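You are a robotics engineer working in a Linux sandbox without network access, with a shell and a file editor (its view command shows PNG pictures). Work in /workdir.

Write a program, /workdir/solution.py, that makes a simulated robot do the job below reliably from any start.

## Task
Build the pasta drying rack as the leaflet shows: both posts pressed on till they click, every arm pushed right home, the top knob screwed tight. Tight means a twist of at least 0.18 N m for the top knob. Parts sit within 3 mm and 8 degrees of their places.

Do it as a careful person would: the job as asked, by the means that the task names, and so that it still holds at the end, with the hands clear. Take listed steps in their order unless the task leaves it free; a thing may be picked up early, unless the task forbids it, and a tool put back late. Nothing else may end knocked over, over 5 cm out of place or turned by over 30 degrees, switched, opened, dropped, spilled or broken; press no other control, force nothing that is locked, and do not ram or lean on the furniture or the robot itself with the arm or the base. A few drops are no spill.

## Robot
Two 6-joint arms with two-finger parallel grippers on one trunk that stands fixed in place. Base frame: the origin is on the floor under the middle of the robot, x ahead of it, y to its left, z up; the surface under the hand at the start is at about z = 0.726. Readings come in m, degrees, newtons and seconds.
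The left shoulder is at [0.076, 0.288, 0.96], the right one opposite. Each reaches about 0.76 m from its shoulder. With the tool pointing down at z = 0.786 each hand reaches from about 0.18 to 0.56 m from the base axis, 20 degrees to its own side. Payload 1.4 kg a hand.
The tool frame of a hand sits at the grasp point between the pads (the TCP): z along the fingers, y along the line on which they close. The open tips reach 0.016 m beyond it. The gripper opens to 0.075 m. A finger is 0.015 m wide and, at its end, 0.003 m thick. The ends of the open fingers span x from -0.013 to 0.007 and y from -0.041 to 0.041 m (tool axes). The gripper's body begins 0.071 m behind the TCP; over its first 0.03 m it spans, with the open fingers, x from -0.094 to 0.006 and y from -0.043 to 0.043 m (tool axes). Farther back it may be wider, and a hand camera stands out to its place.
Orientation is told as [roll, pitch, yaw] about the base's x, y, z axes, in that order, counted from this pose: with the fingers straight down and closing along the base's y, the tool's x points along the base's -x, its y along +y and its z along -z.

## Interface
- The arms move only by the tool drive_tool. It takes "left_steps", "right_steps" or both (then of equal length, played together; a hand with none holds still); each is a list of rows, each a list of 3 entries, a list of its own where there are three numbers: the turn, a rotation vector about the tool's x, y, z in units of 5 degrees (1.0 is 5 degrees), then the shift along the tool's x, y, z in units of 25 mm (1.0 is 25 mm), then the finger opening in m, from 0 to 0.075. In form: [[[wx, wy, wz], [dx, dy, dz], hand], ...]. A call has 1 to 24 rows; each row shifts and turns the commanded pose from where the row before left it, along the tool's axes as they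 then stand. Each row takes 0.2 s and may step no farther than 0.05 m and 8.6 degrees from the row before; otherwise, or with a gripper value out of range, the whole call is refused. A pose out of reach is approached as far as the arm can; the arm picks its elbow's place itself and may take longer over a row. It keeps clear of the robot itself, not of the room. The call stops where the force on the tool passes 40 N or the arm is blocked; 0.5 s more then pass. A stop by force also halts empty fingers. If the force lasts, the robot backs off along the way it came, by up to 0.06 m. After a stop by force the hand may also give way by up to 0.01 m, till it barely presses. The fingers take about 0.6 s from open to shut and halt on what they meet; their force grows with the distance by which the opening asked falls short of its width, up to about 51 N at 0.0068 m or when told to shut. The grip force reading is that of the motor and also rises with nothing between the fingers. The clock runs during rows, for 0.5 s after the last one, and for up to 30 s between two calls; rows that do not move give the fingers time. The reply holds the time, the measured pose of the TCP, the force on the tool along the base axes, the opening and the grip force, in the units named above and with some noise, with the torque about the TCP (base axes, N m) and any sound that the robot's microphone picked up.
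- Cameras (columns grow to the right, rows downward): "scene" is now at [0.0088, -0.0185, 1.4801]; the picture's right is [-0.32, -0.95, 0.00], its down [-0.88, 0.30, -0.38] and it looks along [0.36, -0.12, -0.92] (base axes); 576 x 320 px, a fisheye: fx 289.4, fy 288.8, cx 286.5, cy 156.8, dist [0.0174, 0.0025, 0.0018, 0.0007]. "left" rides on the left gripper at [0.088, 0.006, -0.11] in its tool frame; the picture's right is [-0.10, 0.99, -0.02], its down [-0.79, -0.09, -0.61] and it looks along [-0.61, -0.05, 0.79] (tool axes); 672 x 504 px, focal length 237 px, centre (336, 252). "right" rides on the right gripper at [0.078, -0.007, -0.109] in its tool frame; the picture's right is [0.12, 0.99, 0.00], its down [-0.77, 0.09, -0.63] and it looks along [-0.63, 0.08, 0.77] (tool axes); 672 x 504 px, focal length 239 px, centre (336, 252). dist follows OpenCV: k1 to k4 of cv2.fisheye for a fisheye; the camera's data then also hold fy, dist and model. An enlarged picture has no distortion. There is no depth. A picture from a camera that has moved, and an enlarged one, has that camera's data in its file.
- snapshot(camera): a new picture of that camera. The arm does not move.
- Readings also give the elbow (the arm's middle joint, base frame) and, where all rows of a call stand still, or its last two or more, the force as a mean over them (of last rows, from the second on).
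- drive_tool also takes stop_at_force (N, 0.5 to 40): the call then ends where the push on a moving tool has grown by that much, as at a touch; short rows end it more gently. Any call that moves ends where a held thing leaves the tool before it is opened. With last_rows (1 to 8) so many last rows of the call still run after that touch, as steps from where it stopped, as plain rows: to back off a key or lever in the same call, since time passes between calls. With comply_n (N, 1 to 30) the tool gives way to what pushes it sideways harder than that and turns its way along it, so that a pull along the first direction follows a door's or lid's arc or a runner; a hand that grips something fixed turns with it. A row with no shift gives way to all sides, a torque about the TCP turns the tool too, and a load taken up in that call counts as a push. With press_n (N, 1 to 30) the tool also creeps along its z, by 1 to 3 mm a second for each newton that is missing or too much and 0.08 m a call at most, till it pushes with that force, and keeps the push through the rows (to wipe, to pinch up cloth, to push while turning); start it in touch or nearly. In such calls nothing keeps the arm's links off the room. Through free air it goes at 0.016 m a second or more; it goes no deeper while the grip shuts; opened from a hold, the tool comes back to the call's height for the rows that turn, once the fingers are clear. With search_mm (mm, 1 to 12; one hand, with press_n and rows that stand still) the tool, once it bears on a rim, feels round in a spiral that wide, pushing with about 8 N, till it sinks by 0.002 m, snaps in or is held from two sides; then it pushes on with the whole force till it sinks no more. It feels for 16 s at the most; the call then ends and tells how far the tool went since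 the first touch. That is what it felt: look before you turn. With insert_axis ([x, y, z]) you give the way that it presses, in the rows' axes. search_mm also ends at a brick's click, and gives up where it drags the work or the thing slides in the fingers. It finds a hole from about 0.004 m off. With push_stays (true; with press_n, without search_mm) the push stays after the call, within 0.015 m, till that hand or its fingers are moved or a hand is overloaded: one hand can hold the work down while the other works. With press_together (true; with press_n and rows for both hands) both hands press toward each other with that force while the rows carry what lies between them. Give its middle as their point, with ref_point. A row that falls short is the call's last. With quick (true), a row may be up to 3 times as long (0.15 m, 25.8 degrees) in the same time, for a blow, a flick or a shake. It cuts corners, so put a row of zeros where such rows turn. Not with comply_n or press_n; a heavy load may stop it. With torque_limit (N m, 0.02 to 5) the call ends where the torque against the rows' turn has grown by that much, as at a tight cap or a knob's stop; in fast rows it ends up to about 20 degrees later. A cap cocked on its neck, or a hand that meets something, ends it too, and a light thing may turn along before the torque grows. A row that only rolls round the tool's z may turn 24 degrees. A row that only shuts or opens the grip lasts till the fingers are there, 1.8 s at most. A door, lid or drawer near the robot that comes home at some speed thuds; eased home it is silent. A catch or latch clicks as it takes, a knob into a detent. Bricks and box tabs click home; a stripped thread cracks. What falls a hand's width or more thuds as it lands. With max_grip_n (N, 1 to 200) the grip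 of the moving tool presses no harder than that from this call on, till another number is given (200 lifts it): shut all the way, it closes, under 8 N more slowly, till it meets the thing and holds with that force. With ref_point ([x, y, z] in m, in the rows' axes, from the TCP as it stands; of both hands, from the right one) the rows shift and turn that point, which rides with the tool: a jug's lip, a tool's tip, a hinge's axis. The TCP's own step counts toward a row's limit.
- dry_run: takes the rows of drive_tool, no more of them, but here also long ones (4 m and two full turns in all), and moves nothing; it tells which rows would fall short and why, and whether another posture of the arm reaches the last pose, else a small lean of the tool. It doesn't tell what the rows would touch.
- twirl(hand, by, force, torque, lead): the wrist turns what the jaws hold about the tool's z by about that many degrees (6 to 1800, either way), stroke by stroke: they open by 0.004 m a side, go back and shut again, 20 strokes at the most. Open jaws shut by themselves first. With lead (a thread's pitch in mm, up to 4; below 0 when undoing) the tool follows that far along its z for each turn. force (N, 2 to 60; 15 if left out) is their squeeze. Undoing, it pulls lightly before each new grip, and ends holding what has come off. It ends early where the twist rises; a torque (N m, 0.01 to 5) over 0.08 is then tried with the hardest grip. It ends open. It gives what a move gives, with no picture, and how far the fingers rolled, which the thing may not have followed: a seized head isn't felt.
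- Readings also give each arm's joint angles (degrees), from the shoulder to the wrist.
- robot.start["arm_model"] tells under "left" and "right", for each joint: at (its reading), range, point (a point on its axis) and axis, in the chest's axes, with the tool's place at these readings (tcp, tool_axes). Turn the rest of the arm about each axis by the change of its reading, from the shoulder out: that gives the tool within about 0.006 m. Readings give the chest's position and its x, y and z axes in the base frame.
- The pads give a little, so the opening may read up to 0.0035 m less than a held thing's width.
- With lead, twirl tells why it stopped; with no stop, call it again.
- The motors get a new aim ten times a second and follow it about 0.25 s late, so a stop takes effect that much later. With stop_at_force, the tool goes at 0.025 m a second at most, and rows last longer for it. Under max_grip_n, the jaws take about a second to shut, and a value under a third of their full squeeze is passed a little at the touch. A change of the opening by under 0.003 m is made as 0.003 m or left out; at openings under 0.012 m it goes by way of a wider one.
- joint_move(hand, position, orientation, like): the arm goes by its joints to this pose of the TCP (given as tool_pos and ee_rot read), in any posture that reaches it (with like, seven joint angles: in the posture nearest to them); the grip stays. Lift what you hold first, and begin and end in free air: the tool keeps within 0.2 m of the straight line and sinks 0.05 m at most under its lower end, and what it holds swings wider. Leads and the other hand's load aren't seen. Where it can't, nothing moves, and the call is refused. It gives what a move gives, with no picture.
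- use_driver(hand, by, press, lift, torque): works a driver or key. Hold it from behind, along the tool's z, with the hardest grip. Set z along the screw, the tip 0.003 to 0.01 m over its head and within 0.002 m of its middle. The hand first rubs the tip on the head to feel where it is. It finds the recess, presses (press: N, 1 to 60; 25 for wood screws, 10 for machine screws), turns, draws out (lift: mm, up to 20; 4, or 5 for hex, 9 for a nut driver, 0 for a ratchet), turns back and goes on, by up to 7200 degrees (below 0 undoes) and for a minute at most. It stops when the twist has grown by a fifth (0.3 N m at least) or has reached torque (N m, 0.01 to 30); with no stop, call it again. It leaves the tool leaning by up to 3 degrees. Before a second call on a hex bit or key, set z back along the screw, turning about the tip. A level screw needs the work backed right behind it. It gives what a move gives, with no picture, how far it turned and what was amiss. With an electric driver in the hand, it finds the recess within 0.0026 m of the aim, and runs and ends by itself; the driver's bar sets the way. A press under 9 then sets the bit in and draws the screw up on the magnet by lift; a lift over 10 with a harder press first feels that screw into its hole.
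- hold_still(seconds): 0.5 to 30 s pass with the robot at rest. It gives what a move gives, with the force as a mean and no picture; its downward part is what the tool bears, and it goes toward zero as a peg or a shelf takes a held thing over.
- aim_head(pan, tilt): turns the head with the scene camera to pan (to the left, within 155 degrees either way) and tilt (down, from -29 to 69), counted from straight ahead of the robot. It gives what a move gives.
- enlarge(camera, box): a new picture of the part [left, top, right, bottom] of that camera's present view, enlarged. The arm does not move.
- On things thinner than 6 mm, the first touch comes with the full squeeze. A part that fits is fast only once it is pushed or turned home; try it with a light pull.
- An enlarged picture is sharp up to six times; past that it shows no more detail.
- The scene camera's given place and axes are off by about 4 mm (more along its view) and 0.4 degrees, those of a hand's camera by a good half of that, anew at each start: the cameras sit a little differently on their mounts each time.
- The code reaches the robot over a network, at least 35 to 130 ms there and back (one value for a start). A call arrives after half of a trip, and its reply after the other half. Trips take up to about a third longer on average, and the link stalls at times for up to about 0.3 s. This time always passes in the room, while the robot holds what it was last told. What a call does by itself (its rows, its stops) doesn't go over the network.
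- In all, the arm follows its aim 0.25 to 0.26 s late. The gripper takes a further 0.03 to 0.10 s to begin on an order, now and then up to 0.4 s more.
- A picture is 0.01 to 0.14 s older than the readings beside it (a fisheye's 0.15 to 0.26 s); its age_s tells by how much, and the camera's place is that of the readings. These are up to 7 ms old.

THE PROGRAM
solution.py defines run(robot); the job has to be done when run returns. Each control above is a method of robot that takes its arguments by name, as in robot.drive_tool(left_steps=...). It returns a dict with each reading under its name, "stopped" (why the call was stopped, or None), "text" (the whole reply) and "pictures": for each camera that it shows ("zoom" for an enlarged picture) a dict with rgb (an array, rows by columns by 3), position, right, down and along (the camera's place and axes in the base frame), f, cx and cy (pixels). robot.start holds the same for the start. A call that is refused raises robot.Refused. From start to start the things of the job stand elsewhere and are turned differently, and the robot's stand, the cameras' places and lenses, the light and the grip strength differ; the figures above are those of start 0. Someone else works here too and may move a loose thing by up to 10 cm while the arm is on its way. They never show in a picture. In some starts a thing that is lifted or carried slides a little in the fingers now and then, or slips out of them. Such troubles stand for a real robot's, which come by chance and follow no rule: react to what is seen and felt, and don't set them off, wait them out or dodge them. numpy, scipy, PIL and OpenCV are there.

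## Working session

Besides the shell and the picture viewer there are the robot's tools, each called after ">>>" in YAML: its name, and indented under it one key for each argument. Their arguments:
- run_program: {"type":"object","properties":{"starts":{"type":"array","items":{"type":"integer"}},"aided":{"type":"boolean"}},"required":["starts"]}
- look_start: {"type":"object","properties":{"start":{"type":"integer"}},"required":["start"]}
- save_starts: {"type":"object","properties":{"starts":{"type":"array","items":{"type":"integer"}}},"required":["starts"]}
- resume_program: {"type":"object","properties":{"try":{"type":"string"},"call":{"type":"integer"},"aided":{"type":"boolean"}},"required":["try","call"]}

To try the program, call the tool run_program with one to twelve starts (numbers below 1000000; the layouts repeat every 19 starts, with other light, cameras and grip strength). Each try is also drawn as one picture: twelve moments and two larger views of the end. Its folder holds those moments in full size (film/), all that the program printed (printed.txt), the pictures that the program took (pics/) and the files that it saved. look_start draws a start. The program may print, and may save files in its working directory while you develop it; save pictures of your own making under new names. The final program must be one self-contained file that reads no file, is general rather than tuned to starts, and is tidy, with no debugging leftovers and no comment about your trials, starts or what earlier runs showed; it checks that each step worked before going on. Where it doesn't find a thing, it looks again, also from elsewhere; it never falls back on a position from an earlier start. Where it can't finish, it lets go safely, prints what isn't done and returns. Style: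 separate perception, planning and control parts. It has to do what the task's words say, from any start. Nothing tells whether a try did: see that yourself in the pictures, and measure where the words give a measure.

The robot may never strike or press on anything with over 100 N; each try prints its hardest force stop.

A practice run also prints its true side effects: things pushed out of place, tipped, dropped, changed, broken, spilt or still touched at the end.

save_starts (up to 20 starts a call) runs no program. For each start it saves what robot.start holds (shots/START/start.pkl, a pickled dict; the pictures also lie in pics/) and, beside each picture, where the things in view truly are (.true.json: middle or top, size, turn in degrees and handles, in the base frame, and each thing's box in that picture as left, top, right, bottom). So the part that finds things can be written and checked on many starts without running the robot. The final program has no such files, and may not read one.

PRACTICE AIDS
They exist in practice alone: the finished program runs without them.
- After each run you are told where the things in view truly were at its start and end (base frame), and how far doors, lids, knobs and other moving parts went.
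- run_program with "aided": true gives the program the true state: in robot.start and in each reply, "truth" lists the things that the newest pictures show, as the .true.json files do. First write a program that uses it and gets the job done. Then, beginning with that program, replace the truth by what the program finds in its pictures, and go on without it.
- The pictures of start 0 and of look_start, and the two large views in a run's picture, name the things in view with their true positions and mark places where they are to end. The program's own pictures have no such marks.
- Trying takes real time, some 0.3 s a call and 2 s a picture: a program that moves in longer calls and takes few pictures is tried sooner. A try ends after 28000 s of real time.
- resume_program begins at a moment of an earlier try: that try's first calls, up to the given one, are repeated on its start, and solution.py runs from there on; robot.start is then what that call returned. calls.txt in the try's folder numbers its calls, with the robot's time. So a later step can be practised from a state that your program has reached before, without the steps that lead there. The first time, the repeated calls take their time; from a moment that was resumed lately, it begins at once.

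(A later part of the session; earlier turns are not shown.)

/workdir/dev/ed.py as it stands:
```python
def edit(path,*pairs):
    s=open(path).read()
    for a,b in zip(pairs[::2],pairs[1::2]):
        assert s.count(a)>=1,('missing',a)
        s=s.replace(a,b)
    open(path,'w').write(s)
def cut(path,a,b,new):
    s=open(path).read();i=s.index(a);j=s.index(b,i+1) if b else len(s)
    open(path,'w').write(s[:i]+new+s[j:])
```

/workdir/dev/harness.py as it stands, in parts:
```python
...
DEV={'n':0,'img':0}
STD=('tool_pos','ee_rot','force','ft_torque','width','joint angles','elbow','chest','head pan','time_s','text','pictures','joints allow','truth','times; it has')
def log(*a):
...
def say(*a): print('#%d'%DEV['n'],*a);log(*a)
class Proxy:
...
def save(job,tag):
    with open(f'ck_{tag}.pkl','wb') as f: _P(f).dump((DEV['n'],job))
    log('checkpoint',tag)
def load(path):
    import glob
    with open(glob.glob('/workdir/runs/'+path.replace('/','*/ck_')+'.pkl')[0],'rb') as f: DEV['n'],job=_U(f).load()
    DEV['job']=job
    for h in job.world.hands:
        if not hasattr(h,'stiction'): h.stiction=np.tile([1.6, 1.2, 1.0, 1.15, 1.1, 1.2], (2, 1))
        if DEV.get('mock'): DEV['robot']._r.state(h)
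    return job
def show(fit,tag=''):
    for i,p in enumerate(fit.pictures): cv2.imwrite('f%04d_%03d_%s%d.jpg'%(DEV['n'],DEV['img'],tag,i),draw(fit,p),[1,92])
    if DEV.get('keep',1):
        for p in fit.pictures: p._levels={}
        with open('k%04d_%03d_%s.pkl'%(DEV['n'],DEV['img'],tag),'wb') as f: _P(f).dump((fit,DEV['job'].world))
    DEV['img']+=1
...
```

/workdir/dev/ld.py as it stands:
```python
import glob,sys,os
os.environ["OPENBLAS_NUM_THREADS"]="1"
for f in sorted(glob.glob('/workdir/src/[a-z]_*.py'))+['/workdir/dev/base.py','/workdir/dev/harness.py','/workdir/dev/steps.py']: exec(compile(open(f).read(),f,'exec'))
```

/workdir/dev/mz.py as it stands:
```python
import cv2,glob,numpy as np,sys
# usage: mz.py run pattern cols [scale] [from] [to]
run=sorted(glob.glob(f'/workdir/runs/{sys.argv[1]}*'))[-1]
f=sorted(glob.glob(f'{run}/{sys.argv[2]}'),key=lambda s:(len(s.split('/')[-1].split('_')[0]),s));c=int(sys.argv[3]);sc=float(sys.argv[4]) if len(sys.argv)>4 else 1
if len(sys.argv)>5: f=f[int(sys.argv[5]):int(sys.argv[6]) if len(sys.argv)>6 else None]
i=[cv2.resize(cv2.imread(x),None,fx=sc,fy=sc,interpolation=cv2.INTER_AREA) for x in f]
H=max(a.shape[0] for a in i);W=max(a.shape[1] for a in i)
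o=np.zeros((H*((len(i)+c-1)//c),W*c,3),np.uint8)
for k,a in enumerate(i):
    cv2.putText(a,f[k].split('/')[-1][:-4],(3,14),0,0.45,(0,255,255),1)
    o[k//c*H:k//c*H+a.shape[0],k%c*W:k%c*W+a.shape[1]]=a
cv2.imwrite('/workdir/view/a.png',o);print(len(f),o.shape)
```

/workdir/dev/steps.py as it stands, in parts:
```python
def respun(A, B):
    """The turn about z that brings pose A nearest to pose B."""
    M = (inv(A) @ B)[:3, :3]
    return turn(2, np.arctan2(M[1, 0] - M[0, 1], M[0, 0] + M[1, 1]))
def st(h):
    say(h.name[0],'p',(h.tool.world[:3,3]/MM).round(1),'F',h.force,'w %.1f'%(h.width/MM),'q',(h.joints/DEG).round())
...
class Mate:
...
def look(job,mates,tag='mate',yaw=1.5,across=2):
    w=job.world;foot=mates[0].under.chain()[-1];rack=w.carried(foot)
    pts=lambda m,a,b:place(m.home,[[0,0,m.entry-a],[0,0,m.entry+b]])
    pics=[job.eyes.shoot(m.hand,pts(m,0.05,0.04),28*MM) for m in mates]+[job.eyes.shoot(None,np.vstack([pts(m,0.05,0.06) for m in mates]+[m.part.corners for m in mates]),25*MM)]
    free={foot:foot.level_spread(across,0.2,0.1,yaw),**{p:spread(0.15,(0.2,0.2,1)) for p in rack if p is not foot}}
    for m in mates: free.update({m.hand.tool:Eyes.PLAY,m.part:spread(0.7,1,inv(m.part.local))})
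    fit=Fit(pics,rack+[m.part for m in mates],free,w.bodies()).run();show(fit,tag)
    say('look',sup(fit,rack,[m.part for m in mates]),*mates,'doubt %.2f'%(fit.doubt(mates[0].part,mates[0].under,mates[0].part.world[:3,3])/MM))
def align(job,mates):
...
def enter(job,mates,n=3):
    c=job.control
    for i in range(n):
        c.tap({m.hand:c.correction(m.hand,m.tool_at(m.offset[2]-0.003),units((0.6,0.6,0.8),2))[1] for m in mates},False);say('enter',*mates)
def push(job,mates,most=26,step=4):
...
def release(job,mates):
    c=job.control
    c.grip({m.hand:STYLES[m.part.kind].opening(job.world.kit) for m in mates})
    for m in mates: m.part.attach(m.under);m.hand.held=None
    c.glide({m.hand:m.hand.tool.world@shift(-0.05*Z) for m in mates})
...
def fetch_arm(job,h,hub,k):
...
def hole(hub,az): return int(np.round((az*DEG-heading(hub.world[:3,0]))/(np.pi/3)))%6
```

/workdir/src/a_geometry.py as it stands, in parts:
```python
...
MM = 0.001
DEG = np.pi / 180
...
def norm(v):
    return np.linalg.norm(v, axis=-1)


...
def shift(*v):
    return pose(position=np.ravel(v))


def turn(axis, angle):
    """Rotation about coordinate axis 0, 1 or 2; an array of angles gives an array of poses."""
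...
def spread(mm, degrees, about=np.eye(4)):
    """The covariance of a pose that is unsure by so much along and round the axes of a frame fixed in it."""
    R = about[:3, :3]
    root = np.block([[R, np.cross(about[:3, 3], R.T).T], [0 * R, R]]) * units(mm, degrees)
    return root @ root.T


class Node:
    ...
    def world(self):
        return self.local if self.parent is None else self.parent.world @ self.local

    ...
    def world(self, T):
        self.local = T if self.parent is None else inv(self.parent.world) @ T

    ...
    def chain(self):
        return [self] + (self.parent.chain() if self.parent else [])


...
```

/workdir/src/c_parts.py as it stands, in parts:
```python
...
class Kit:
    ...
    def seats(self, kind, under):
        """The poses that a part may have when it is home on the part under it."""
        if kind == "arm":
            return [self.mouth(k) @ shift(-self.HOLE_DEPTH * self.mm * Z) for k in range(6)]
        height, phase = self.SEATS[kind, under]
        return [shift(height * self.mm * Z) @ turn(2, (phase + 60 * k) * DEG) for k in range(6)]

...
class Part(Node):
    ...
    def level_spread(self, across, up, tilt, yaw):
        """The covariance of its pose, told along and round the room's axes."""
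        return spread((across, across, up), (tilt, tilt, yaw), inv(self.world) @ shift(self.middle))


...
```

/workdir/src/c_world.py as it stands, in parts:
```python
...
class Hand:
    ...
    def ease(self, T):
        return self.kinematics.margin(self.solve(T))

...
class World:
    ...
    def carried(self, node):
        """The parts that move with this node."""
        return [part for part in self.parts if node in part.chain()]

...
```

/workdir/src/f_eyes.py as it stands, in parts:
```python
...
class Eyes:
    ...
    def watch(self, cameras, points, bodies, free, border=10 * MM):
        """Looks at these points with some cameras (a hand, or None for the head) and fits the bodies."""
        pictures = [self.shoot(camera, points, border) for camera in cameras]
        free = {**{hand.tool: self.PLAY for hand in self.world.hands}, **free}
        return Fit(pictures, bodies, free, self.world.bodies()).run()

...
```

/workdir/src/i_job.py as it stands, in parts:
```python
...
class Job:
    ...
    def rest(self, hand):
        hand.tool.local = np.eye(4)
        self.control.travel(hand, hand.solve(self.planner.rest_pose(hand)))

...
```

View /workdir/view/a.png

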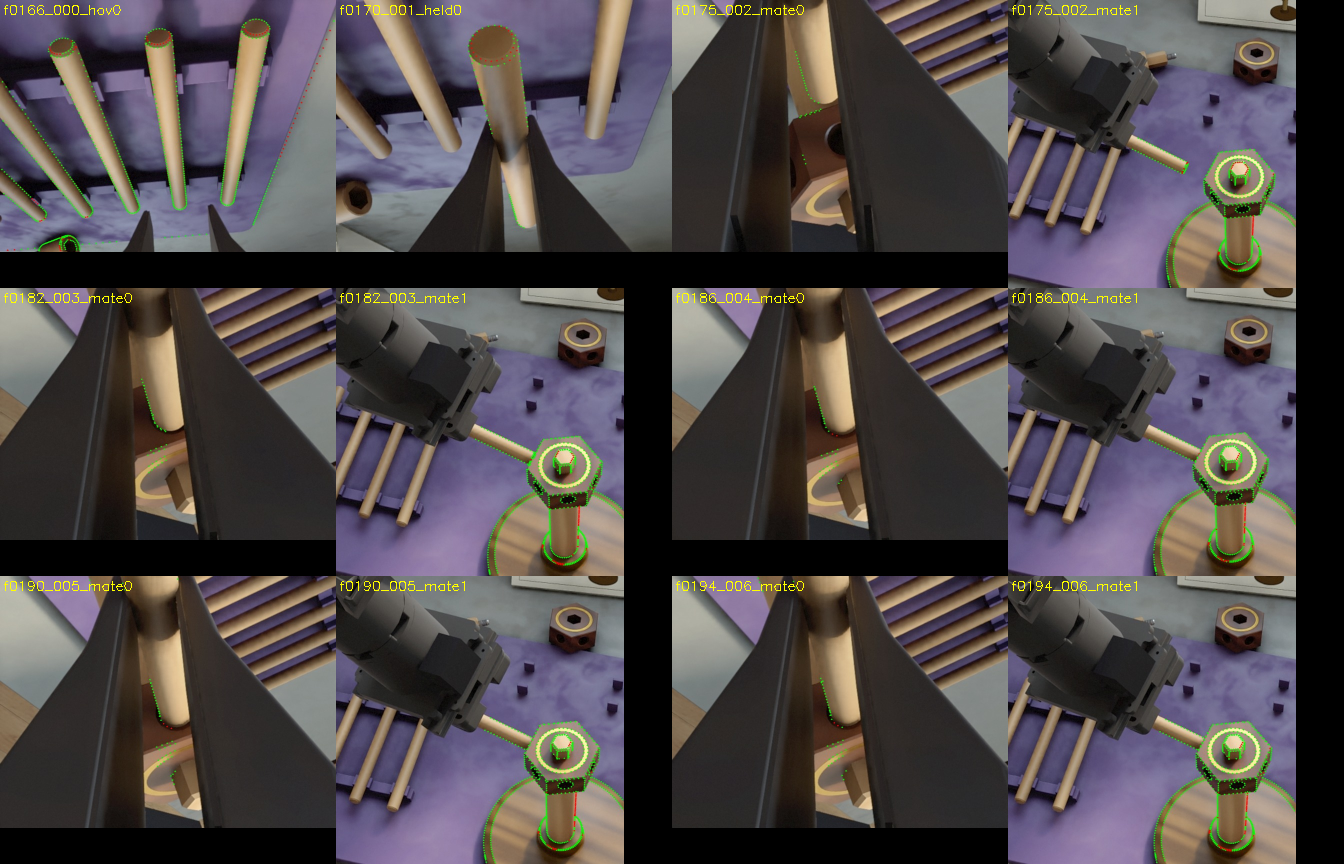

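```bash
cd /workdir && ls runs/028_start0 | head -60; cat runs/028_start0/printed.txt; ls start0/pics; cat shots/0/pics/000_scene.true.json | head -c 3000
```

```text
calls.txt
ck_in.pkl
ck_over.pkl
dev.txt
f0166_000_hov0.jpg
f0170_001_held0.jpg
f0175_002_mate0.jpg
f0175_002_mate1.jpg
f0182_003_mate0.jpg
f0182_003_mate1.jpg
f0186_004_mate0.jpg
f0186_004_mate1.jpg
f0190_005_mate0.jpg
f0190_005_mate1.jpg
f0194_006_mate0.jpg
f0194_006_mate1.jpg
film
film.png
jl.txt
k0166_000_hov.pkl
k0170_001_held.pkl
k0175_002_mate.pkl
k0182_003_mate.pkl
k0186_004_mate.pkl
k0190_005_mate.pkl
k0194_006_mate.pkl
pics
printed.txt
solution.py
#163 0.6968398524999078 left [ 88. 240.   8.]
#166 hover 0.96(131) 0.91(688) [-2.8  1.2 -1.4 -0.1 -0.4 -0.5]
#170 held 0.93(71) [-0.8  0.4  1.8  0.1  0.2  0.2] w 9.7
#175 look 1.00(10)/0.91(584) 1.00(19)/0.96(51) [12.1  4.9 37.   0.2 -1.6  1.8] doubt 0.41
#182 look 0.98(21)/0.92(579) 1.00(19)/0.99(45) [-0.4  0.4 16.6 -0.   0.4  0.4] doubt 0.35
#182 l p [391.6 104.7 926. ] F [-0.4  0.9  0.1] w 9.7 q [ 28.  12. 104.  48.  69. -89.]
#183 enter [-0.2 -0.3 13.2  0.3 -0.3  0.1]
#184 enter [0.3 0.3 9.3 0.4 0.6 0.4]
#186 look 0.94(23)/0.92(586) 1.00(14)/1.00(31) [0.1 0.5 9.5 0.4 0.9 0.5] doubt 1.97
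#186 [345.261  -0.599 750.191]
#187 enter [-0.1 -0.1  6.6  0.5  0.8  0.3]
#188 enter [-0.3 -1.6  3.8  0.2  0.4  0.1]
#190 look 0.91(28)/0.92(586) 1.00(17)/1.00(28) [-0.3  0.2  8.6  0.   0.8  0.6] doubt 1.96
#190 [344.751  -5.152 750.258]
#191 enter [-0.1 -0.6  5.7  0.2  0.4  0.3]
#192 enter [ 0.  -1.4  3.9  0.2  0.   0.1]
#194 look 0.92(28)/0.92(586) 1.00(16)/1.00(26) [-0.1  0.2  8.2 -0.   0.3  0.2] doubt 1.86
#194 [344.658  -9.735 750.302]
000_left.json
000_left.png
000_right.json
000_right.png
000_scene.json
000_scene.png
{"time_s": 0.0, "things": [{"name": "rack foot", "centre": [0.36, -0.001, 0.751], "size": [0.148, 0.148, 0.031], "yaw": -114.0, "tilt": 0, "foot_top_z": [0.735, 0.766], "box": [213, 122, 266, 172]}, {"name": "six-sided hub", "centre": [0.606, -0.023, 0.743], "size": [0.052, 0.06, 0.024], "yaw": -156.0, "tilt": 11, "foot_top_z": [0.724, 0.762], "box": [218, 70, 236, 87]}, {"name": "drying arm", "centre": [0.446, 0.141, 0.749], "size": [0.139, 0.011, 0.011], "yaw": 167.0, "tilt": 0, "foot_top_z": [0.743, 0.754], "box": [182, 114, 189, 157]}, {"name": "drying arm", "centre": [0.455, 0.178, 0.749], "size": [0.139, 0.011, 0.011], "yaw": 167.0, "tilt": 0, "foot_top_z": [0.743, 0.754]}, {"name": "drying arm", "centre": [0.464, 0.216, 0.749], "size": [0.139, 0.011, 0.011], "yaw": 167.0, "tilt": 0, "foot_top_z": [0.743, 0.754], "box": [158, 134, 164, 159]}, {"name": "drying arm", "centre": [0.473, 0.254, 0.749], "size": [0.139, 0.011, 0.011], "yaw": 167.0, "tilt": 0, "foot_top_z": [0.743, 0.754], "box": [147, 119, 153, 160]}, {"name": "drying arm", "centre": [0.482, 0.292, 0.749], "size": [0.139, 0.011, 0.011], "yaw": 167.0, "tilt": 0, "foot_top_z": [0.743, 0.754], "box": [134, 119, 143, 162]}, {"name": "drying arm", "centre": [0.491, 0.329, 0.749], "size": [0.139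, 0.011, 0.011], "yaw": 167.0, "tilt": 0, "foot_top_z": [0.743, 0.754], "box": [124, 121, 132, 163]}, {"name": "six-sided hub", "centre": [0.503, -0.329, 0.747], "size": [0.052, 0.06, 0.024], "yaw": -67.0, "tilt": 0, "foot_top_z": [0.735, 0.759]}, {"name": "drying arm", "centre": [0.377, -0.147, 0.749], "size": [0.139, 0.011, 0.011], "yaw": 167.0, "tilt": 0, "foot_top_z": [0.743, 0.754], "box": [283, 104, 290, 148]}, {"name": "drying arm", "centre": [0.368, -0.185, 0.749], "size": [0.139, 0.011, 0.011], "yaw": 167.0, "tilt": 0, "foot_top_z": [0.743, 0.754], "box": [295, 103, 305, 146]}, {"name": "drying arm", "centre": [0.359, -0.222, 0.749], "size": [0.139, 0.011, 0.011], "yaw": 167.0, "tilt": 0, "foot_top_z": [0.743, 0.754], "box": [308, 102, 319, 145]}, {"name": "drying arm", "centre": [0.35, -0.26, 0.749], "size": [0.139, 0.011, 0.011], "yaw": 167.0, "tilt": 0, "foot_top_z": [0.743, 0.754], "box": [321, 101, 333, 144]}, {"name": "drying arm", "centre": [0.341, -0.298, 0.749], "size": [0.139, 0.011, 0.011], "yaw": 167.0, "tilt": 0, "foot_top_z": [0.743, 0.754], "box": [333, 100, 345, 143]}, {"name": "drying arm", "centre": [0.332, -0.336, 0.749], "size": [0.139, 0.011, 0.011], "yaw": 167.0, "tilt": 0, "foot_top_z": [0.743, 0.754], "box": [346, 99, 359, 142]}, {"name": "long post", "centre": [0.524, -0.03, 0.748], "size": [0.026, 0.026, 0.177], "yaw": 167.0, "tilt": 90, "foot_top_z": [0.735, 0.761], "box": [211, 90, 264, 103]}]}
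```

```bash
cd /workdir && cat > dev/t.py <<'E'
def run(robot):
    Proxy(robot);job=load('028/in');w=job.world;DEV['loud']=1;c=job.control
    hub=[p for p in w.parts if p.kind=='hub' and p.parent][0];L,R=w.hands;foot=hub.chain()[-1]
    k=hole(hub,80);S=w.kit.seats('arm','hub')[k]
    ml=Mate(L,hub,S@respun(hub.world@S,L.held.world))
    m=[fetch_arm(job,R,hub,(k+3)%6)]
    align(job,m);st(R)
    enter(job,m,2);m=[ml]+m;look(job,m,across=4);save(job,'in')
    push(job,m,30,3);look(job,m,across=4);say(foot.middle/MM);save(job,'pushed')
    release(job,m)
    fit=job.eyes.watch([L,R,None],np.vstack([x.part.corners for x in m]),w.carried(foot),{foot:foot.level_spread(2,.2,.1,1.5),**{x.part:spread((0.5,0.5,4),1) for x in m}});show(fit,'rel');say(*m)
    job.rest(L);job.rest(R);save(job,'pair')
E
python dev/mock.py | tail -5; dev/mk
```

```text
#225 push 17 [-49.   18.2 -71.7   5.   16.3   0.8] [-64.5  18.4 -88.7   2.8  21.7   2. ] [0 0 0] [0 0 0]
#226 push 20 [-60.2  21.4 -83.8   5.9  19.4   0.8] [ -82.8   21.2 -103.6    3.1   26.2    2.4] [0 0 0] [0 0 0]
#227 push 23 [-71.8  25.1 -95.2   7.1  22.6   0.6] [-102.2   23.7 -117.2    3.3   30.7    2.8] [0 0 0] [0 0 0]
#228 push 26 [ -82.9   29.3 -106.2    8.1   25.8    0.8] [-122.6   26.  -129.5    3.3   35.3    3.3] [0 0 0] [0 0 0]
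#229 push 29 [ -95.1   33.7 -116.2    9.3   29.     0.7] [-144.3   28.2 -140.3    3.4   39.9    3.7] [0 0 0] [0 0 0]
numpy/linalg/_linalg.py:2431: RuntimeWarning: invalid value encountered in det
  r = _umath_linalg.det(a, signature=signature)
Traceback (most recent call last):
  File "/workdir/dev/mock.py", line 33, in <module>
    run(Mock())
    ~~~^^^^^^^^
  File "/workdir/dev/t.py", line 9, in run
    push(job,m,30,3);look(job,m,across=4);say(foot.middle/MM);save(job,'pushed')
    ~~~~^^^^^^^^^^^^
  File "/workdir/dev/steps.py", line 68, in push
    for f in (min(F,most)/2,0): c.press({m.hand:m.tool_at(m.offset[2]+0.001) for m in mates},{m.hand:-f*m.home[:3,2] for m in mates})
                                ~~~~~~~^^^^^^^^^^^^^^^^^^^^^^^^^^^^^^^^^^^^^^^^^^^^^^^^^^^^^^^^^^^^^^^^^^^^^^^^^^^^^^^^^^^^^^^^^^^^^^
  File "/workdir/src/h_control.py", line 163, in press
    return self.play(paths)
           ~~~~~~~~~^^^^^^^
  File "/workdir/src/h_control.py", line 46, in play
    pieces = np.ceil(np.max([self.strides(*item) for item in paths.items()], 0) / 1.03).astype(int)
                             ~~~~~~~~~~~~^^^^^^^
  File "/workdir/src/h_control.py", line 40, in strides
    return np.maximum(norm(steps[:, :3, 3]) / 0.045, norm(rot_log(steps)) / (7.5 * DEG)) + 1e-9
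                                                          ~~~~~~~^^^^^^^
  File "/workdir/src/a_geometry.py", line 42, in rot_log
    return Rotation.from_matrix(rotation[..., :3, :3]).as_rotvec()
           ~~~~~~~~~~~~~~~~~~~~^^^^^^^^^^^^^^^^^^^^^^^
  File "scipy/spatial/transform/_rotation.pyx", line 1159, in scipy.spatial.transform._rotation.Rotation.from_matrix
numpy.linalg.LinAlgError: SVD did not converge
```

>>> resume_program:
  try: "028_start0"
  call: 194

```text
start 0: the program ran to its end; ended at 344 s after 53 calls; force stops 0; side effects: none; picture: runs/029_start0/film.png
truly, at the start (base frame, m): rack foot middle [0.36, -0.001, 0.751], turned -114.0 degrees; six-sided hub middle [0.606, -0.023, 0.743], turned -156.0 degrees; drying arm middle [0.446, 0.141, 0.749], turned 167.0 degrees; drying arm middle [0.455, 0.178, 0.749], turned 167.0 degrees; drying arm middle [0.464, 0.216, 0.749], turned 167.0 degrees; drying arm middle [0.473, 0.254, 0.749], turned 167.0 degrees; drying arm middle [0.482, 0.292, 0.749], turned 167.0 degrees; drying arm middle [0.491, 0.329, 0.749], turned 167.0 degrees; six-sided hub middle [0.503, -0.329, 0.747], turned -67.0 degrees; drying arm middle [0.377, -0.147, 0.749], turned 167.0 degrees; drying arm middle [0.368, -0.185, 0.749], turned 167.0 degrees; drying arm middle [0.359, -0.222, 0.749], turned 167.0 degrees; drying arm middle [0.35, -0.26, 0.749], turned 167.0 degrees; drying arm middle [0.341, -0.298, 0.749], turned 167.0 degrees; drying arm middle [0.332, -0.336, 0.749], turned 167.0 degrees; long post middle [0.524, -0.03, 0.748], turned 167.0 degrees
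truly, at the end (base frame, m): rack foot middle [0.349, -0.014, 0.751], turned -113.0 degrees; six-sided hub middle [0.606, -0.023, 0.743], turned -156.0 degrees; drying arm middle [0.446, 0.141, 0.749], turned 167.0 degrees; drying arm middle [0.455, 0.178, 0.749], turned 167.0 degrees; drying arm middle [0.464, 0.216, 0.749], turned 167.0 degrees; drying arm middle [0.473, 0.254, 0.749], turned 167.0 degrees; drying arm middle [0.385, 0.066, 0.916], turned 66.0 degrees; drying arm middle [0.491, 0.329, 0.749], turned 167.0 degrees; six-sided hub middle [0.349, -0.014, 0.904], turned 5.0 degrees; drying arm middle [0.377, -0.147, 0.749], turned 167.0 degrees; drying arm middle [0.368, -0.185, 0.749], turned 167.0 degrees; drying arm middle [0.359, -0.222, 0.749], turned 167.0 degrees; drying arm middle [0.35, -0.26, 0.749], turned 167.0 degrees; drying arm middle [0.312, -0.093, 0.915], turned -115.0 degrees; drying arm middle [0.332, -0.336, 0.749], turned 167.0 degrees; long post middle [0.349, -0.014, 0.84], turned -115.0 degrees
of reach, approached as far as the arm can': 'row 1 (row 1: the arm would meet the other arm; short by 0.019 m and 4.0 degrees)', 'stops so far': 3, 'stopped in row 1 (left hand)': 'the arm was blocked (ar
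#231 push 23 [ 0.2 -1.7  4.9 -0.8 -0.1  0.3] [ 1.6  0.3 10.2 -0.  -0.9  0.2] [1.3 1.8 0.7] [-0.6 -0.9  0.4]
#232 drive_tool {'left hand out of reach, approached as far as the arm can': 'row 4 (row 4: the arm would meet the other arm; short by 0.011 m and 2.0 degrees)', 'right hand out of reach, approached as far as the arm can': 'row 4 (row 4: the arm would meet the other arm; short by 0.021 m and 5.0 degrees)', 'stops so far': 3}
#232 push 26 [-2.5 -1.3  0.3 -0.5  0.7  0.1] [-0.5  1.3  6.9  0.4 -0.1  0.3] [ 7.5 12.9  2.8] [ -3.8 -10.7   3.8]
#233 drive_tool {'stopped': 'stopped in row 1 (left hand): the arm was blocked (arm near the other arm); the commanded pose is now the measured one', 'left hand out of reach, approached as far as the arm can': 'row 1 (row 1: the arm would meet the other arm; short by 0.012 m and 3.0 degrees)', 'right hand out of reach, approached as far as the arm can': 'row 1 (row 1: the arm would meet the other arm; short by 0.021 m and 5.0 degrees)', 'stops so far': 4, 'stopped in row 1 (left hand)': 'the arm was blocked (ar
#233 push 26 [-0.2 -1.6  4.9 -0.8 -0.1  0.3] [ 1.4  0.2 10.1  0.  -0.9  0.2] [1.8 0.3 0.5] [-1.5 -0.7  1. ]
#234 drive_tool {'stopped': 'stopped in row 4 (left hand): the arm was blocked (arm near the other arm); the commanded pose is now the measured one', 'left hand out of reach, approached as far as the arm can': 'row 4 (row 4: the arm would meet the other arm; short by 0.01 m and 2.0 degrees)', 'right hand out of reach, approached as far as the arm can': 'row 4 (row 4: the arm would meet the other arm; short by 0.02 m and 4.0 degrees)', 'stops so far': 5, 'stopped in row 4 (left hand)': 'the arm was blocked (arm 
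#234 push 29 [-0.1 -1.6  5.2 -0.8 -0.2  0.3] [ 1.6  0.5 10.3 -0.  -1.   0.3] [ 0.2  1.3 -0.1] [ 0.2 -0.5  0. ]
#235 drive_tool {'stops so far': 5}
#236 drive_tool {'stops so far': 5}
#239 look 0.96(29)/0.94(65)/0.92(377) 0.99(16)/1.00(11)/0.95(55) [ 0.2  0.1  7.3 -0.9 -0.6  0. ] [ 1.2 -0.5  8.7 -0.1 -0.1  0.2] doubt 1.84
#239 [345.896 -11.98  750.076]
#240 drive_tool {'stops so far': 5}
#241 drive_tool {'stops so far': 5}
#244 [ 0.5 -0.1 10.7 -0.8 -1.1  0.1] [ 1.  -0.4  8.9 -0.4  0.3  0.3]
#245 drive_tool {'stops so far': 5}
#246 drive_tool {'stops so far': 5}
#247 drive_tool {'stops so far': 5}
```

```bash
cd /workdir && grep -v ' tap ' runs/029_start0/dev.txt | cut -c1-330; python dev/mz.py 029 'f02[1-9]*.jpg' 3 0.6
```

```text
#194 1.8726156988608476 right [ 70. 250.   8.]
#197 hover 0.98(131) 0.97(719) [-2.3  1.7 -2.1 -0.5 -0.1  0.1]
#199 miss [ 0.8 -1.1 -0.5  0.2  0.1 -0. ]
#202 held 0.96(79) [-0.6  0.3 -0.3 -0.1 -0.3  0.3] w 9.8
#206 look 0.99(23)/0.93(565) 0.99(16)/0.95(30) [ 8.9 -0.2 35.8  0.5 -0.9 -0.7] doubt 1.07
#209 settled [-0.1  0.1 18.4 -0.   0.4 -0.1]
#211 look 0.92(49)/0.93(485) 1.00(16)/0.95(23) [ 0.3 -1.2 18.2  0.2  0.3 -0.1] doubt 0.62
#212 settled [-0.3 -0.3 17.4  0.1  0.4  0.3]
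#214 look 0.91(52)/0.93(478) 1.00(16)/0.95(19) [-0.1 -0.2 17.7  0.1  0.5  0.4] doubt 0.59
#214 r p [303.8 -98.8 924.3] F [-2.4 -1.8 -0.1] w 9.8 q [ 48.   6. 112.  46. 101. -25.]
#215 enter [ 2.3 -1.5 15.1 -0.1  0.6  0.2]
#216 enter [ 1.2 -1.3 13.4 -0.   1.   0.1]
#219 look 0.94(22)/0.93(51)/0.92(465) 0.99(15)/1.00(15)/0.96(46) [-0.5  0.2  8.1 -0.2  0.6  0.3] [ 1.6 -1.  13.8 -0.5  0.9  0.3] doubt 1.94
#219 checkpoint in
#220 push 0 [-0.2 -1.5  5.6 -0.1 -0.  -0.3] [ 0.6 -0.1 11.  -0.  -0.3  0. ] [2.2 1.2 2. ] [-2.8 -5.5 -2.1]
#221 push 0 [ 0.1 -1.3  5.4 -0.2 -0.1 -0.2] [ 0.5 -0.1 10.5 -0.  -0.4 -0.1] [0.1 3.1 2.4] [-3.6 -6.4 -1. ]
#222 push 2 [-0.3 -1.2  4.4 -0.4 -0.  -0.1] [ 0.2  0.2  9.8  0.  -0.3 -0. ] [3.5 3.6 3.6] [-3.4 -7.4 -0.4]
#223 push 5 [-0.5 -1.3  3.6 -0.4  0.1 -0. ] [ 0.  -0.1  9.  -0.  -0.2 -0.1] [3.7 7.2 4.4] [ -5.7 -11.4  -0.4]
#224 push 8 [-0.9 -1.5  2.7 -0.7  0.2  0.1] [ 0.1  0.5  8.2  0.2 -0.4  0.3] [2.9 9.9 3.5] [ -7.1 -14.5   0.3]
#225 push 11 [-1.3 -1.3  1.6 -0.6  0.4  0.1] [ 0.2  0.8  7.5  0.2 -0.4  0.2] [ 4.6 12.2  4.8] [ -9.3 -16.6   1.2]
#226 drive_tool {'left hand out of reach, approached as far as the arm can': 'row 1 (row 1: the arm would meet the other arm; short by 0.004 m and 1.0 degrees)'}
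#226 push 14 [-1.4 -1.3  1.3 -0.6  0.4  0.1] [-0.1  0.7  7.1  0.2 -0.3  0.2] [ 4.6 13.9  3.9] [-10.5 -17.6   1.9]
#227 drive_tool {'stopped': 'stopped in row 1 (left hand): the arm was blocked (arm near the other arm); the commanded pose is now the measured one', 'left hand out of reach, approached as far as the arm can': 'row 1 (row 1: the arm would meet the other arm; short by 0.011 m and 3.0 degrees)', 'right hand out of reach, approache
#227 push 17 [ 0.  -1.9  5.1 -0.9 -0.1  0.1] [ 1.4  0.4 10.4 -0.  -0.9  0.3] [0.5 0.  1.8] [-1.1 -1.2  1.2]
#228 drive_tool {'left hand out of reach, approached as far as the arm can': 'row 5 (row 5: the arm would meet the other arm; short by 0.008 m and 2.0 degrees)', 'right hand out of reach, approached as far as the arm can': 'row 5 (row 5: the arm would meet the other arm; short by 0.016 m and 4.0 degrees)', 'stops so far': 1}
#228 push 20 [-2.1 -1.   0.5 -0.5  0.6  0.1] [-0.6  1.2  7.1  0.4 -0.2  0.3] [ 6.5 13.8  2.5] [ -5.  -12.6   1.9]
#229 drive_tool {'stopped': 'stopped in row 1 (left hand): the arm was blocked (arm near the other arm); the commanded pose is now the measured one', 'left hand out of reach, approached as far as the arm can': 'row 1 (row 1: the arm would meet the other arm; short by 0.01 m and 2.0 degrees)', 'right hand out of reach, approached
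#229 push 20 [-0.1 -1.6  4.9 -0.8 -0.1  0.2] [ 1.3  0.2 10.1 -0.  -0.9  0.3] [ 1.   0.6 -0.7] [-1.3 -0.3  1.1]
#230 drive_tool {'right hand out of reach, approached as far as the arm can': 'row 4 (row 4: the arm would meet the other arm; short by 0.006 m and 1.0 degrees)', 'stops so far': 2}
#230 push 23 [-2.3 -1.2  0.7 -0.5  0.6  0.1] [-0.4  1.3  7.   0.4 -0.2  0.2] [ 1.4 17.1  0.3] [ -5.6 -12.4   3. ]
#231 drive_tool {'stopped': 'stopped in row 1 (left hand): the arm was blocked (arm near the other arm); the commanded pose is now the measured one', 'left hand out of reach, approached as far as the arm can': 'row 1 (row 1: the arm would meet the other arm; short by 0.011 m and 2.0 degrees)', 'right hand out of reach, approache
#231 push 23 [ 0.2 -1.7  4.9 -0.8 -0.1  0.3] [ 1.6  0.3 10.2 -0.  -0.9  0.2] [1.3 1.8 0.7] [-0.6 -0.9  0.4]
#232 drive_tool {'left hand out of reach, approached as far as the arm can': 'row 4 (row 4: the arm would meet the other arm; short by 0.011 m and 2.0 degrees)', 'right hand out of reach, approached as far as the arm can': 'row 4 (row 4: the arm would meet the other arm; short by 0.021 m and 5.0 degrees)', 'stops so far': 3}
#232 push 26 [-2.5 -1.3  0.3 -0.5  0.7  0.1] [-0.5  1.3  6.9  0.4 -0.1  0.3] [ 7.5 12.9  2.8] [ -3.8 -10.7   3.8]
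#233 drive_tool {'stopped': 'stopped in row 1 (left hand): the arm was blocked (arm near the other arm); the commanded pose is now the measured one', 'left hand out of reach, approached as far as the arm can': 'row 1 (row 1: the arm would meet the other arm; short by 0.012 m and 3.0 degrees)', 'right hand out of reach, approache
#233 push 26 [-0.2 -1.6  4.9 -0.8 -0.1  0.3] [ 1.4  0.2 10.1  0.  -0.9  0.2] [1.8 0.3 0.5] [-1.5 -0.7  1. ]
#234 drive_tool {'stopped': 'stopped in row 4 (left hand): the arm was blocked (arm near the other arm); the commanded pose is now the measured one', 'left hand out of reach, approached as far as the arm can': 'row 4 (row 4: the arm would meet the other arm; short by 0.01 m and 2.0 degrees)', 'right hand out of reach, approached
#234 push 29 [-0.1 -1.6  5.2 -0.8 -0.2  0.3] [ 1.6  0.5 10.3 -0.  -1.   0.3] [ 0.2  1.3 -0.1] [ 0.2 -0.5  0. ]
#235 drive_tool {'stops so far': 5}
#236 drive_tool {'stops so far': 5}
#239 look 0.96(29)/0.94(65)/0.92(377) 0.99(16)/1.00(11)/0.95(55) [ 0.2  0.1  7.3 -0.9 -0.6  0. ] [ 1.2 -0.5  8.7 -0.1 -0.1  0.2] doubt 1.84
#239 [345.896 -11.98  750.076]
#239 checkpoint pushed
#240 drive_tool {'stops so far': 5}
#241 drive_tool {'stops so far': 5}
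#244 [ 0.5 -0.1 10.7 -0.8 -1.1  0.1] [ 1.  -0.4  8.9 -0.4  0.3  0.3]
#245 drive_tool {'stops so far': 5}
#246 drive_tool {'stops so far': 5}
#247 drive_tool {'stops so far': 5}
#247 checkpoint pair
13 (1730, 1209, 3)
```

View /workdir/view/a.png

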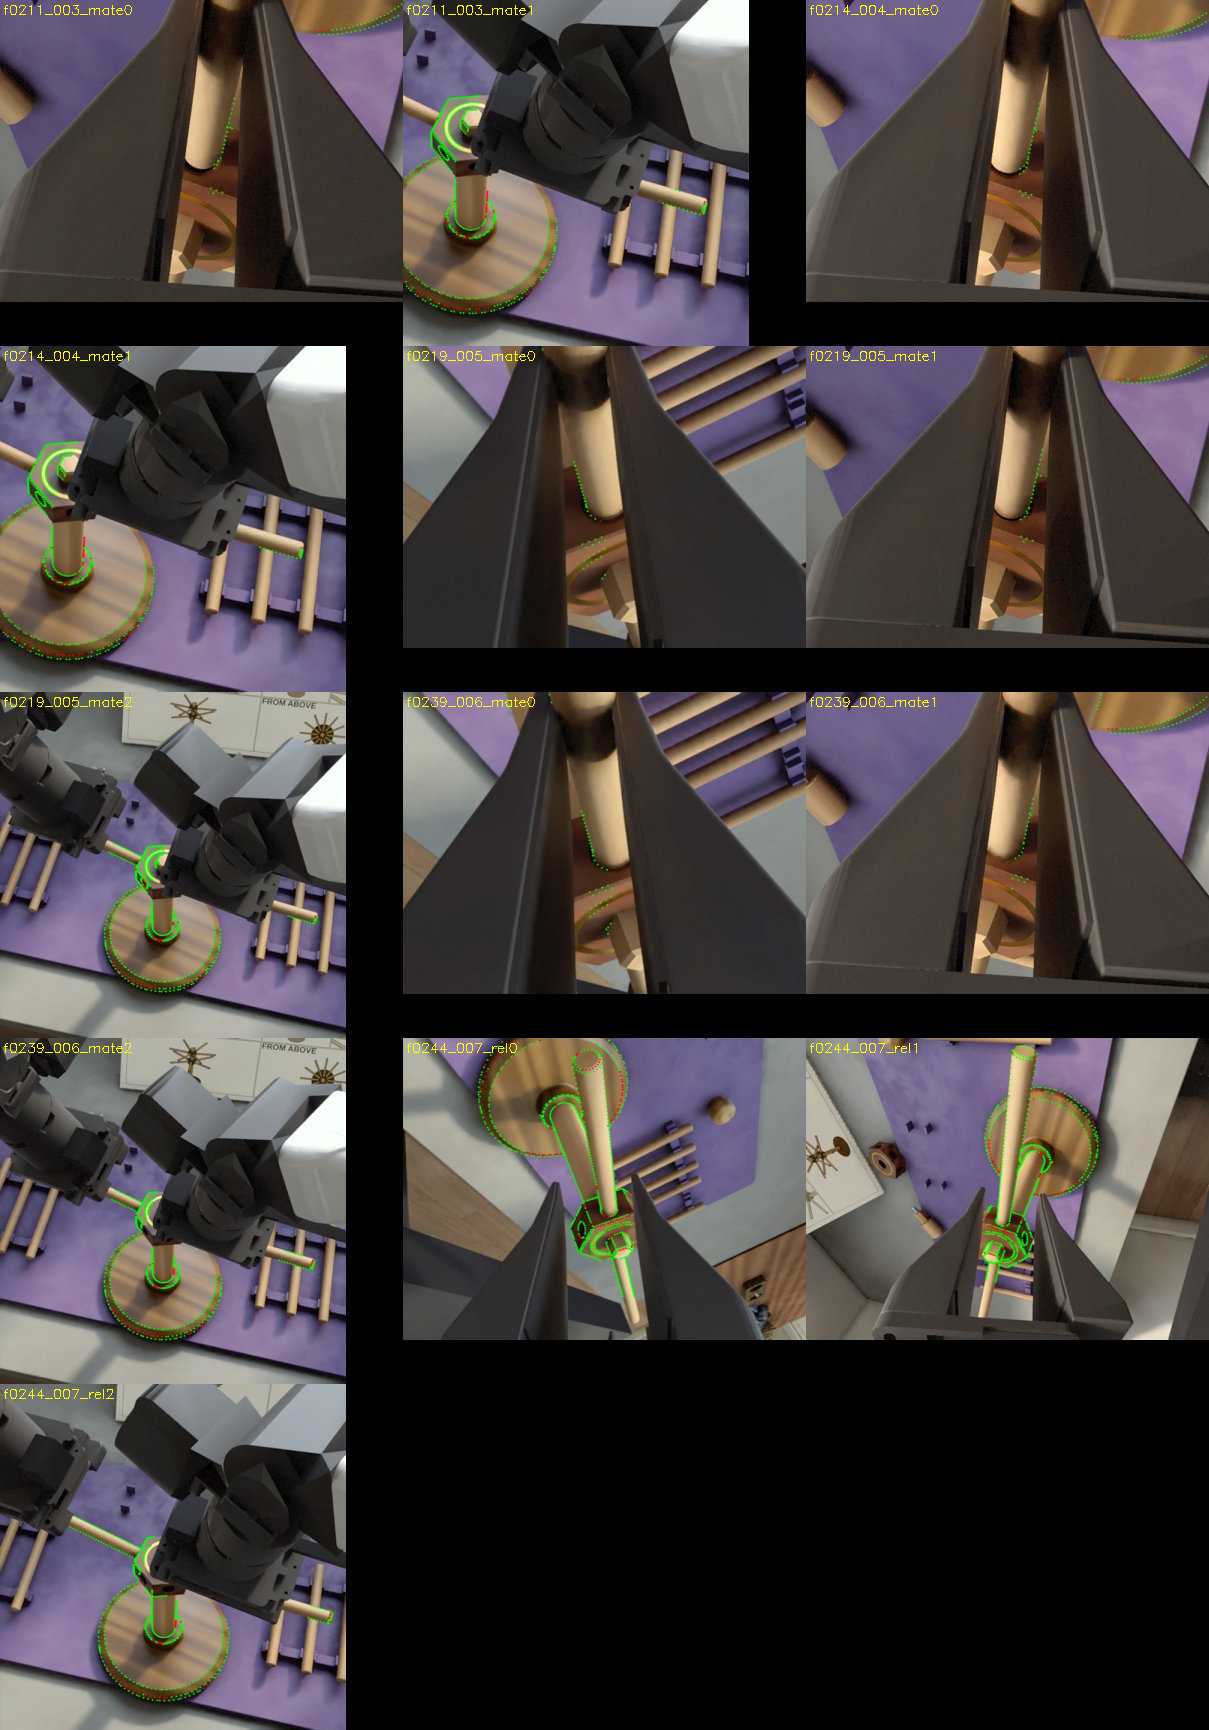

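View /workdir/runs/029_start0/film.png

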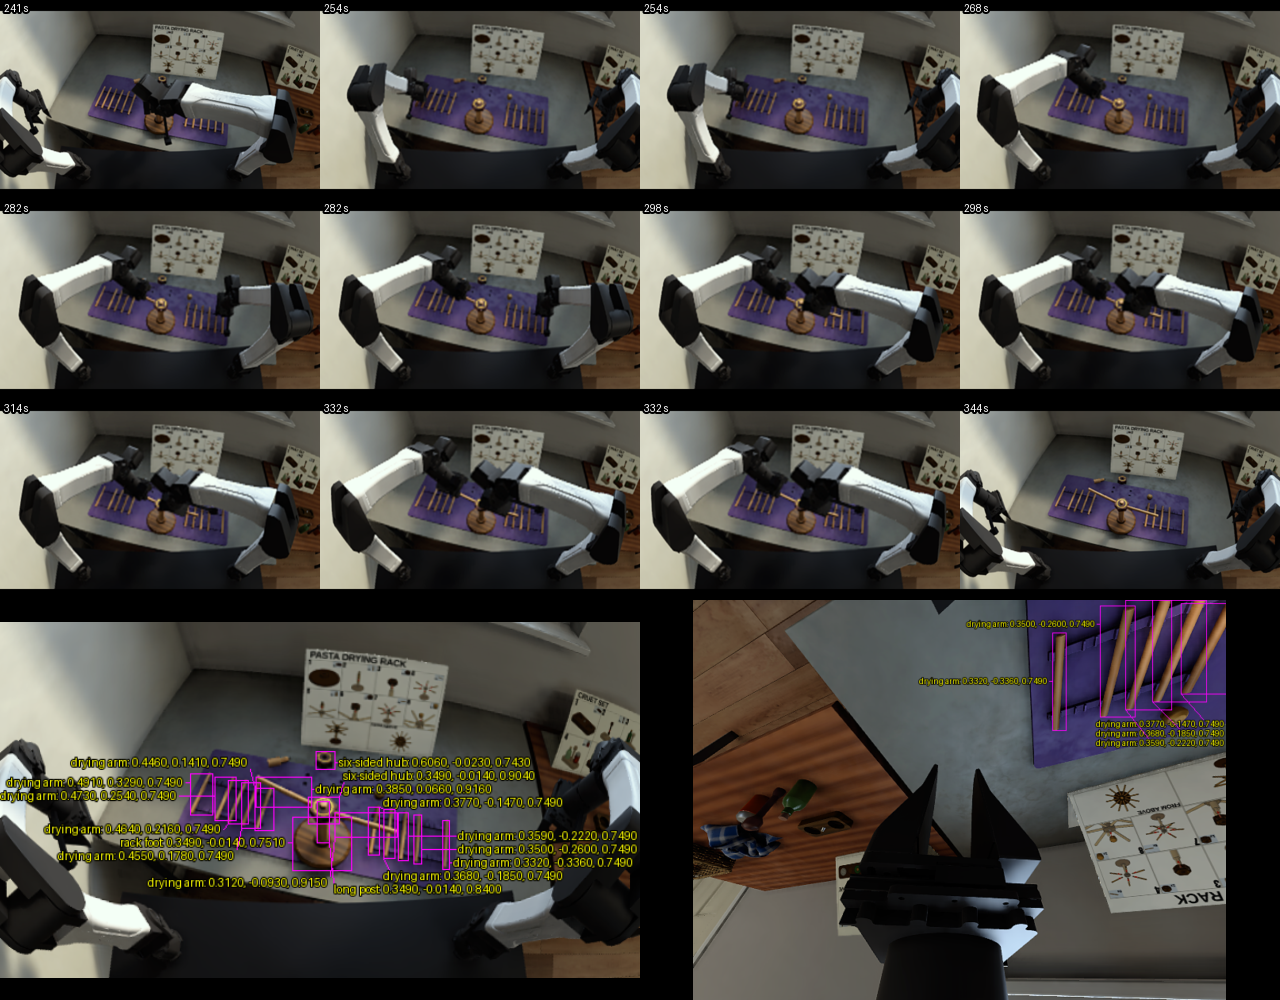

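```bash
cd /workdir && python - <<'E'
exec(open('dev/ed.py').read())
edit('dev/harness.py',"'times; it has')","'times; it has','stops so far')")
s=open('dev/steps.py').read()
s+='''def radii(job):
    r=job.link.robot.snapshot(camera='scene');t=r.get('truth') or []
    t=t['things'] if isinstance(t,dict) else t
    up=[x for x in t if x['centre'][2]>0.86]
    hubs=[np.array(x['centre']) for x in up if 'hub' in x['name']]
    if hubs: say('truth',hubs[0],[(round(1e3*norm((x['centre']-hubs[0])[:2]),1),round(1e3*(x['centre'][2]-hubs[0][2])),x['tilt']) for x in up if 'arm' in x['name']])
'''
open('dev/steps.py','w').write(s)
E
cat > dev/q.py <<'E'
exec(open('/workdir/dev/ld.py').read())
job=load('029/pushed');w=job.world;c=job.control
hub=[p for p in w.parts if p.kind=='hub' and p.parent][0]
for x in (0.35,0.42,0.5):
  for z in (0.892,0.953):
    for az in (60,75,90,105,120):
        h=w.hands[0];A=shift(x,0,z)@turn(2,az*DEG)@w.kit.seats('arm','hub')[0];o=[]
        for tilt in range(90,271,15):
            G=np.array([turn(2,a*DEG)@shift(0.125*Z)@turn(1,tilt*DEG)@shift(-0.008*Z) for a in range(-90,91,10)])
            e=h.ease(A@G);o.append('%d:%d@%d'%(tilt,e.max()/DEG,range(-90,91,10)[e.argmax()]) if e.max()>0 else '')
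        print(x,z,az,*o)
E
python dev/q.py
```

```text
0.35 0.892 60 90:37@-20 105:42@-20 120:46@-30 135:36@-30 150:21@-40     225:1@90   
0.35 0.892 75 90:22@-30 105:28@-20 120:36@-20 135:40@-20 150:29@-10 165:16@-10       
0.35 0.892 90 90:4@-50 105:11@-30 120:18@-20 135:23@-10 150:27@0 165:14@10       
0.35 0.892 105    135:3@-20 150:2@-10  180:0@-90      
0.35 0.892 120          225:1@-90   
0.35 0.953 60 90:39@-30 105:43@-30 120:45@-40 135:31@-40 150:16@-50     225:1@90   
0.35 0.953 75 90:24@-40 105:30@-30 120:38@-30 135:39@-30 150:27@-20 165:13@-20       
0.35 0.953 90 90:7@-60 105:13@-40 120:20@-30 135:25@-20 150:29@-10 165:14@10       
0.35 0.953 105   120:4@-50 135:6@-30 150:7@-20 165:2@-10 180:5@-90      
0.35 0.953 120             
0.42 0.892 60 90:43@-30 105:49@-30 120:44@-40 135:31@-40 150:16@-50     225:2@80 240:9@90  
0.42 0.892 75 90:29@-40 105:34@-30 120:40@-30 135:39@-20 150:27@-20 165:13@-30   210:0@80 225:0@90   
0.42 0.892 90 90:13@-50 105:18@-40 120:23@-30 135:28@-30 150:29@-10 165:14@10       
0.42 0.892 105 90:0@-70 105:1@-50 120:6@-40 135:9@-30 150:9@-20 165:8@-30 180:6@-90      
0.42 0.892 120        195:7@-90    255:3@90 
0.42 0.953 60 90:44@-40 105:50@-40 120:44@-40 135:28@-40 150:12@-60     225:6@80 240:10@90 255:4@90 270:4@90
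0.42 0.953 75 90:29@-40 105:35@-40 120:42@-40 135:38@-30 150:24@-30 165:10@-40   210:3@70 225:3@90   270:0@90
0.42 0.953 90 90:14@-60 105:21@-50 120:25@-40 135:30@-40 150:29@-10 165:14@10       270:1@90
0.42 0.953 105 90:0@-70 105:6@-60 120:11@-50 135:13@-40 150:13@-30 165:13@-30 180:6@-90      270:8@90
0.42 0.953 120        195:7@-90    255:3@90 
0.5 0.892 60 90:47@-50 105:52@-50 120:41@-40 135:26@-50      225:5@80 240:11@90 255:10@90 270:4@90
0.5 0.892 75 90:34@-50 105:39@-50 120:44@-50 135:38@-30 150:24@-30 165:6@-60   210:2@70 225:10@90 240:10@90 255:3@90 270:1@90
0.5 0.892 90 90:20@-60 105:25@-50 120:29@-50 135:34@-50 150:29@-10 165:14@10   210:10@90 225:6@90 240:3@90 255:0@90 270:0@90
0.5 0.892 105 90:12@-70 105:13@-60 120:15@-50 135:16@-50 150:19@-50 165:22@-60 180:6@-90 195:4@90   240:2@90 255:3@90 270:4@90
0.5 0.892 120  105:3@-80 120:3@-60 135:3@-50 150:3@-50 165:5@-50 180:13@-90 195:7@-90   240:7@90 255:12@90 
0.5 0.953 60 90:47@-50 105:52@-50 120:39@-50 135:21@-60      225:5@80 240:11@90 255:15@90 270:16@90
0.5 0.953 75 90:34@-50 105:39@-50 120:45@-60 135:35@-40 150:21@-40 165:1@-80   210:2@70 225:12@80 240:15@90 255:13@90 270:14@90
0.5 0.953 90 90:23@-60 105:26@-60 120:30@-50 135:35@-50 150:28@-20 165:14@10   210:10@90 225:7@90 240:6@90 255:9@90 270:14@90
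0.5 0.953 105 90:13@-70 105:13@-60 120:17@-60 135:19@-50 150:23@-50 165:22@-60 180:6@-90 195:7@90 210:1@90 225:0@90 240:3@90 255:10@90 270:16@90
0.5 0.953 120 90:1@-90 105:8@-80 120:8@-70 135:8@-60 150:7@-50 165:8@-60 180:17@-90 195:7@-90  225:0@90 240:8@90 255:14@90 
```

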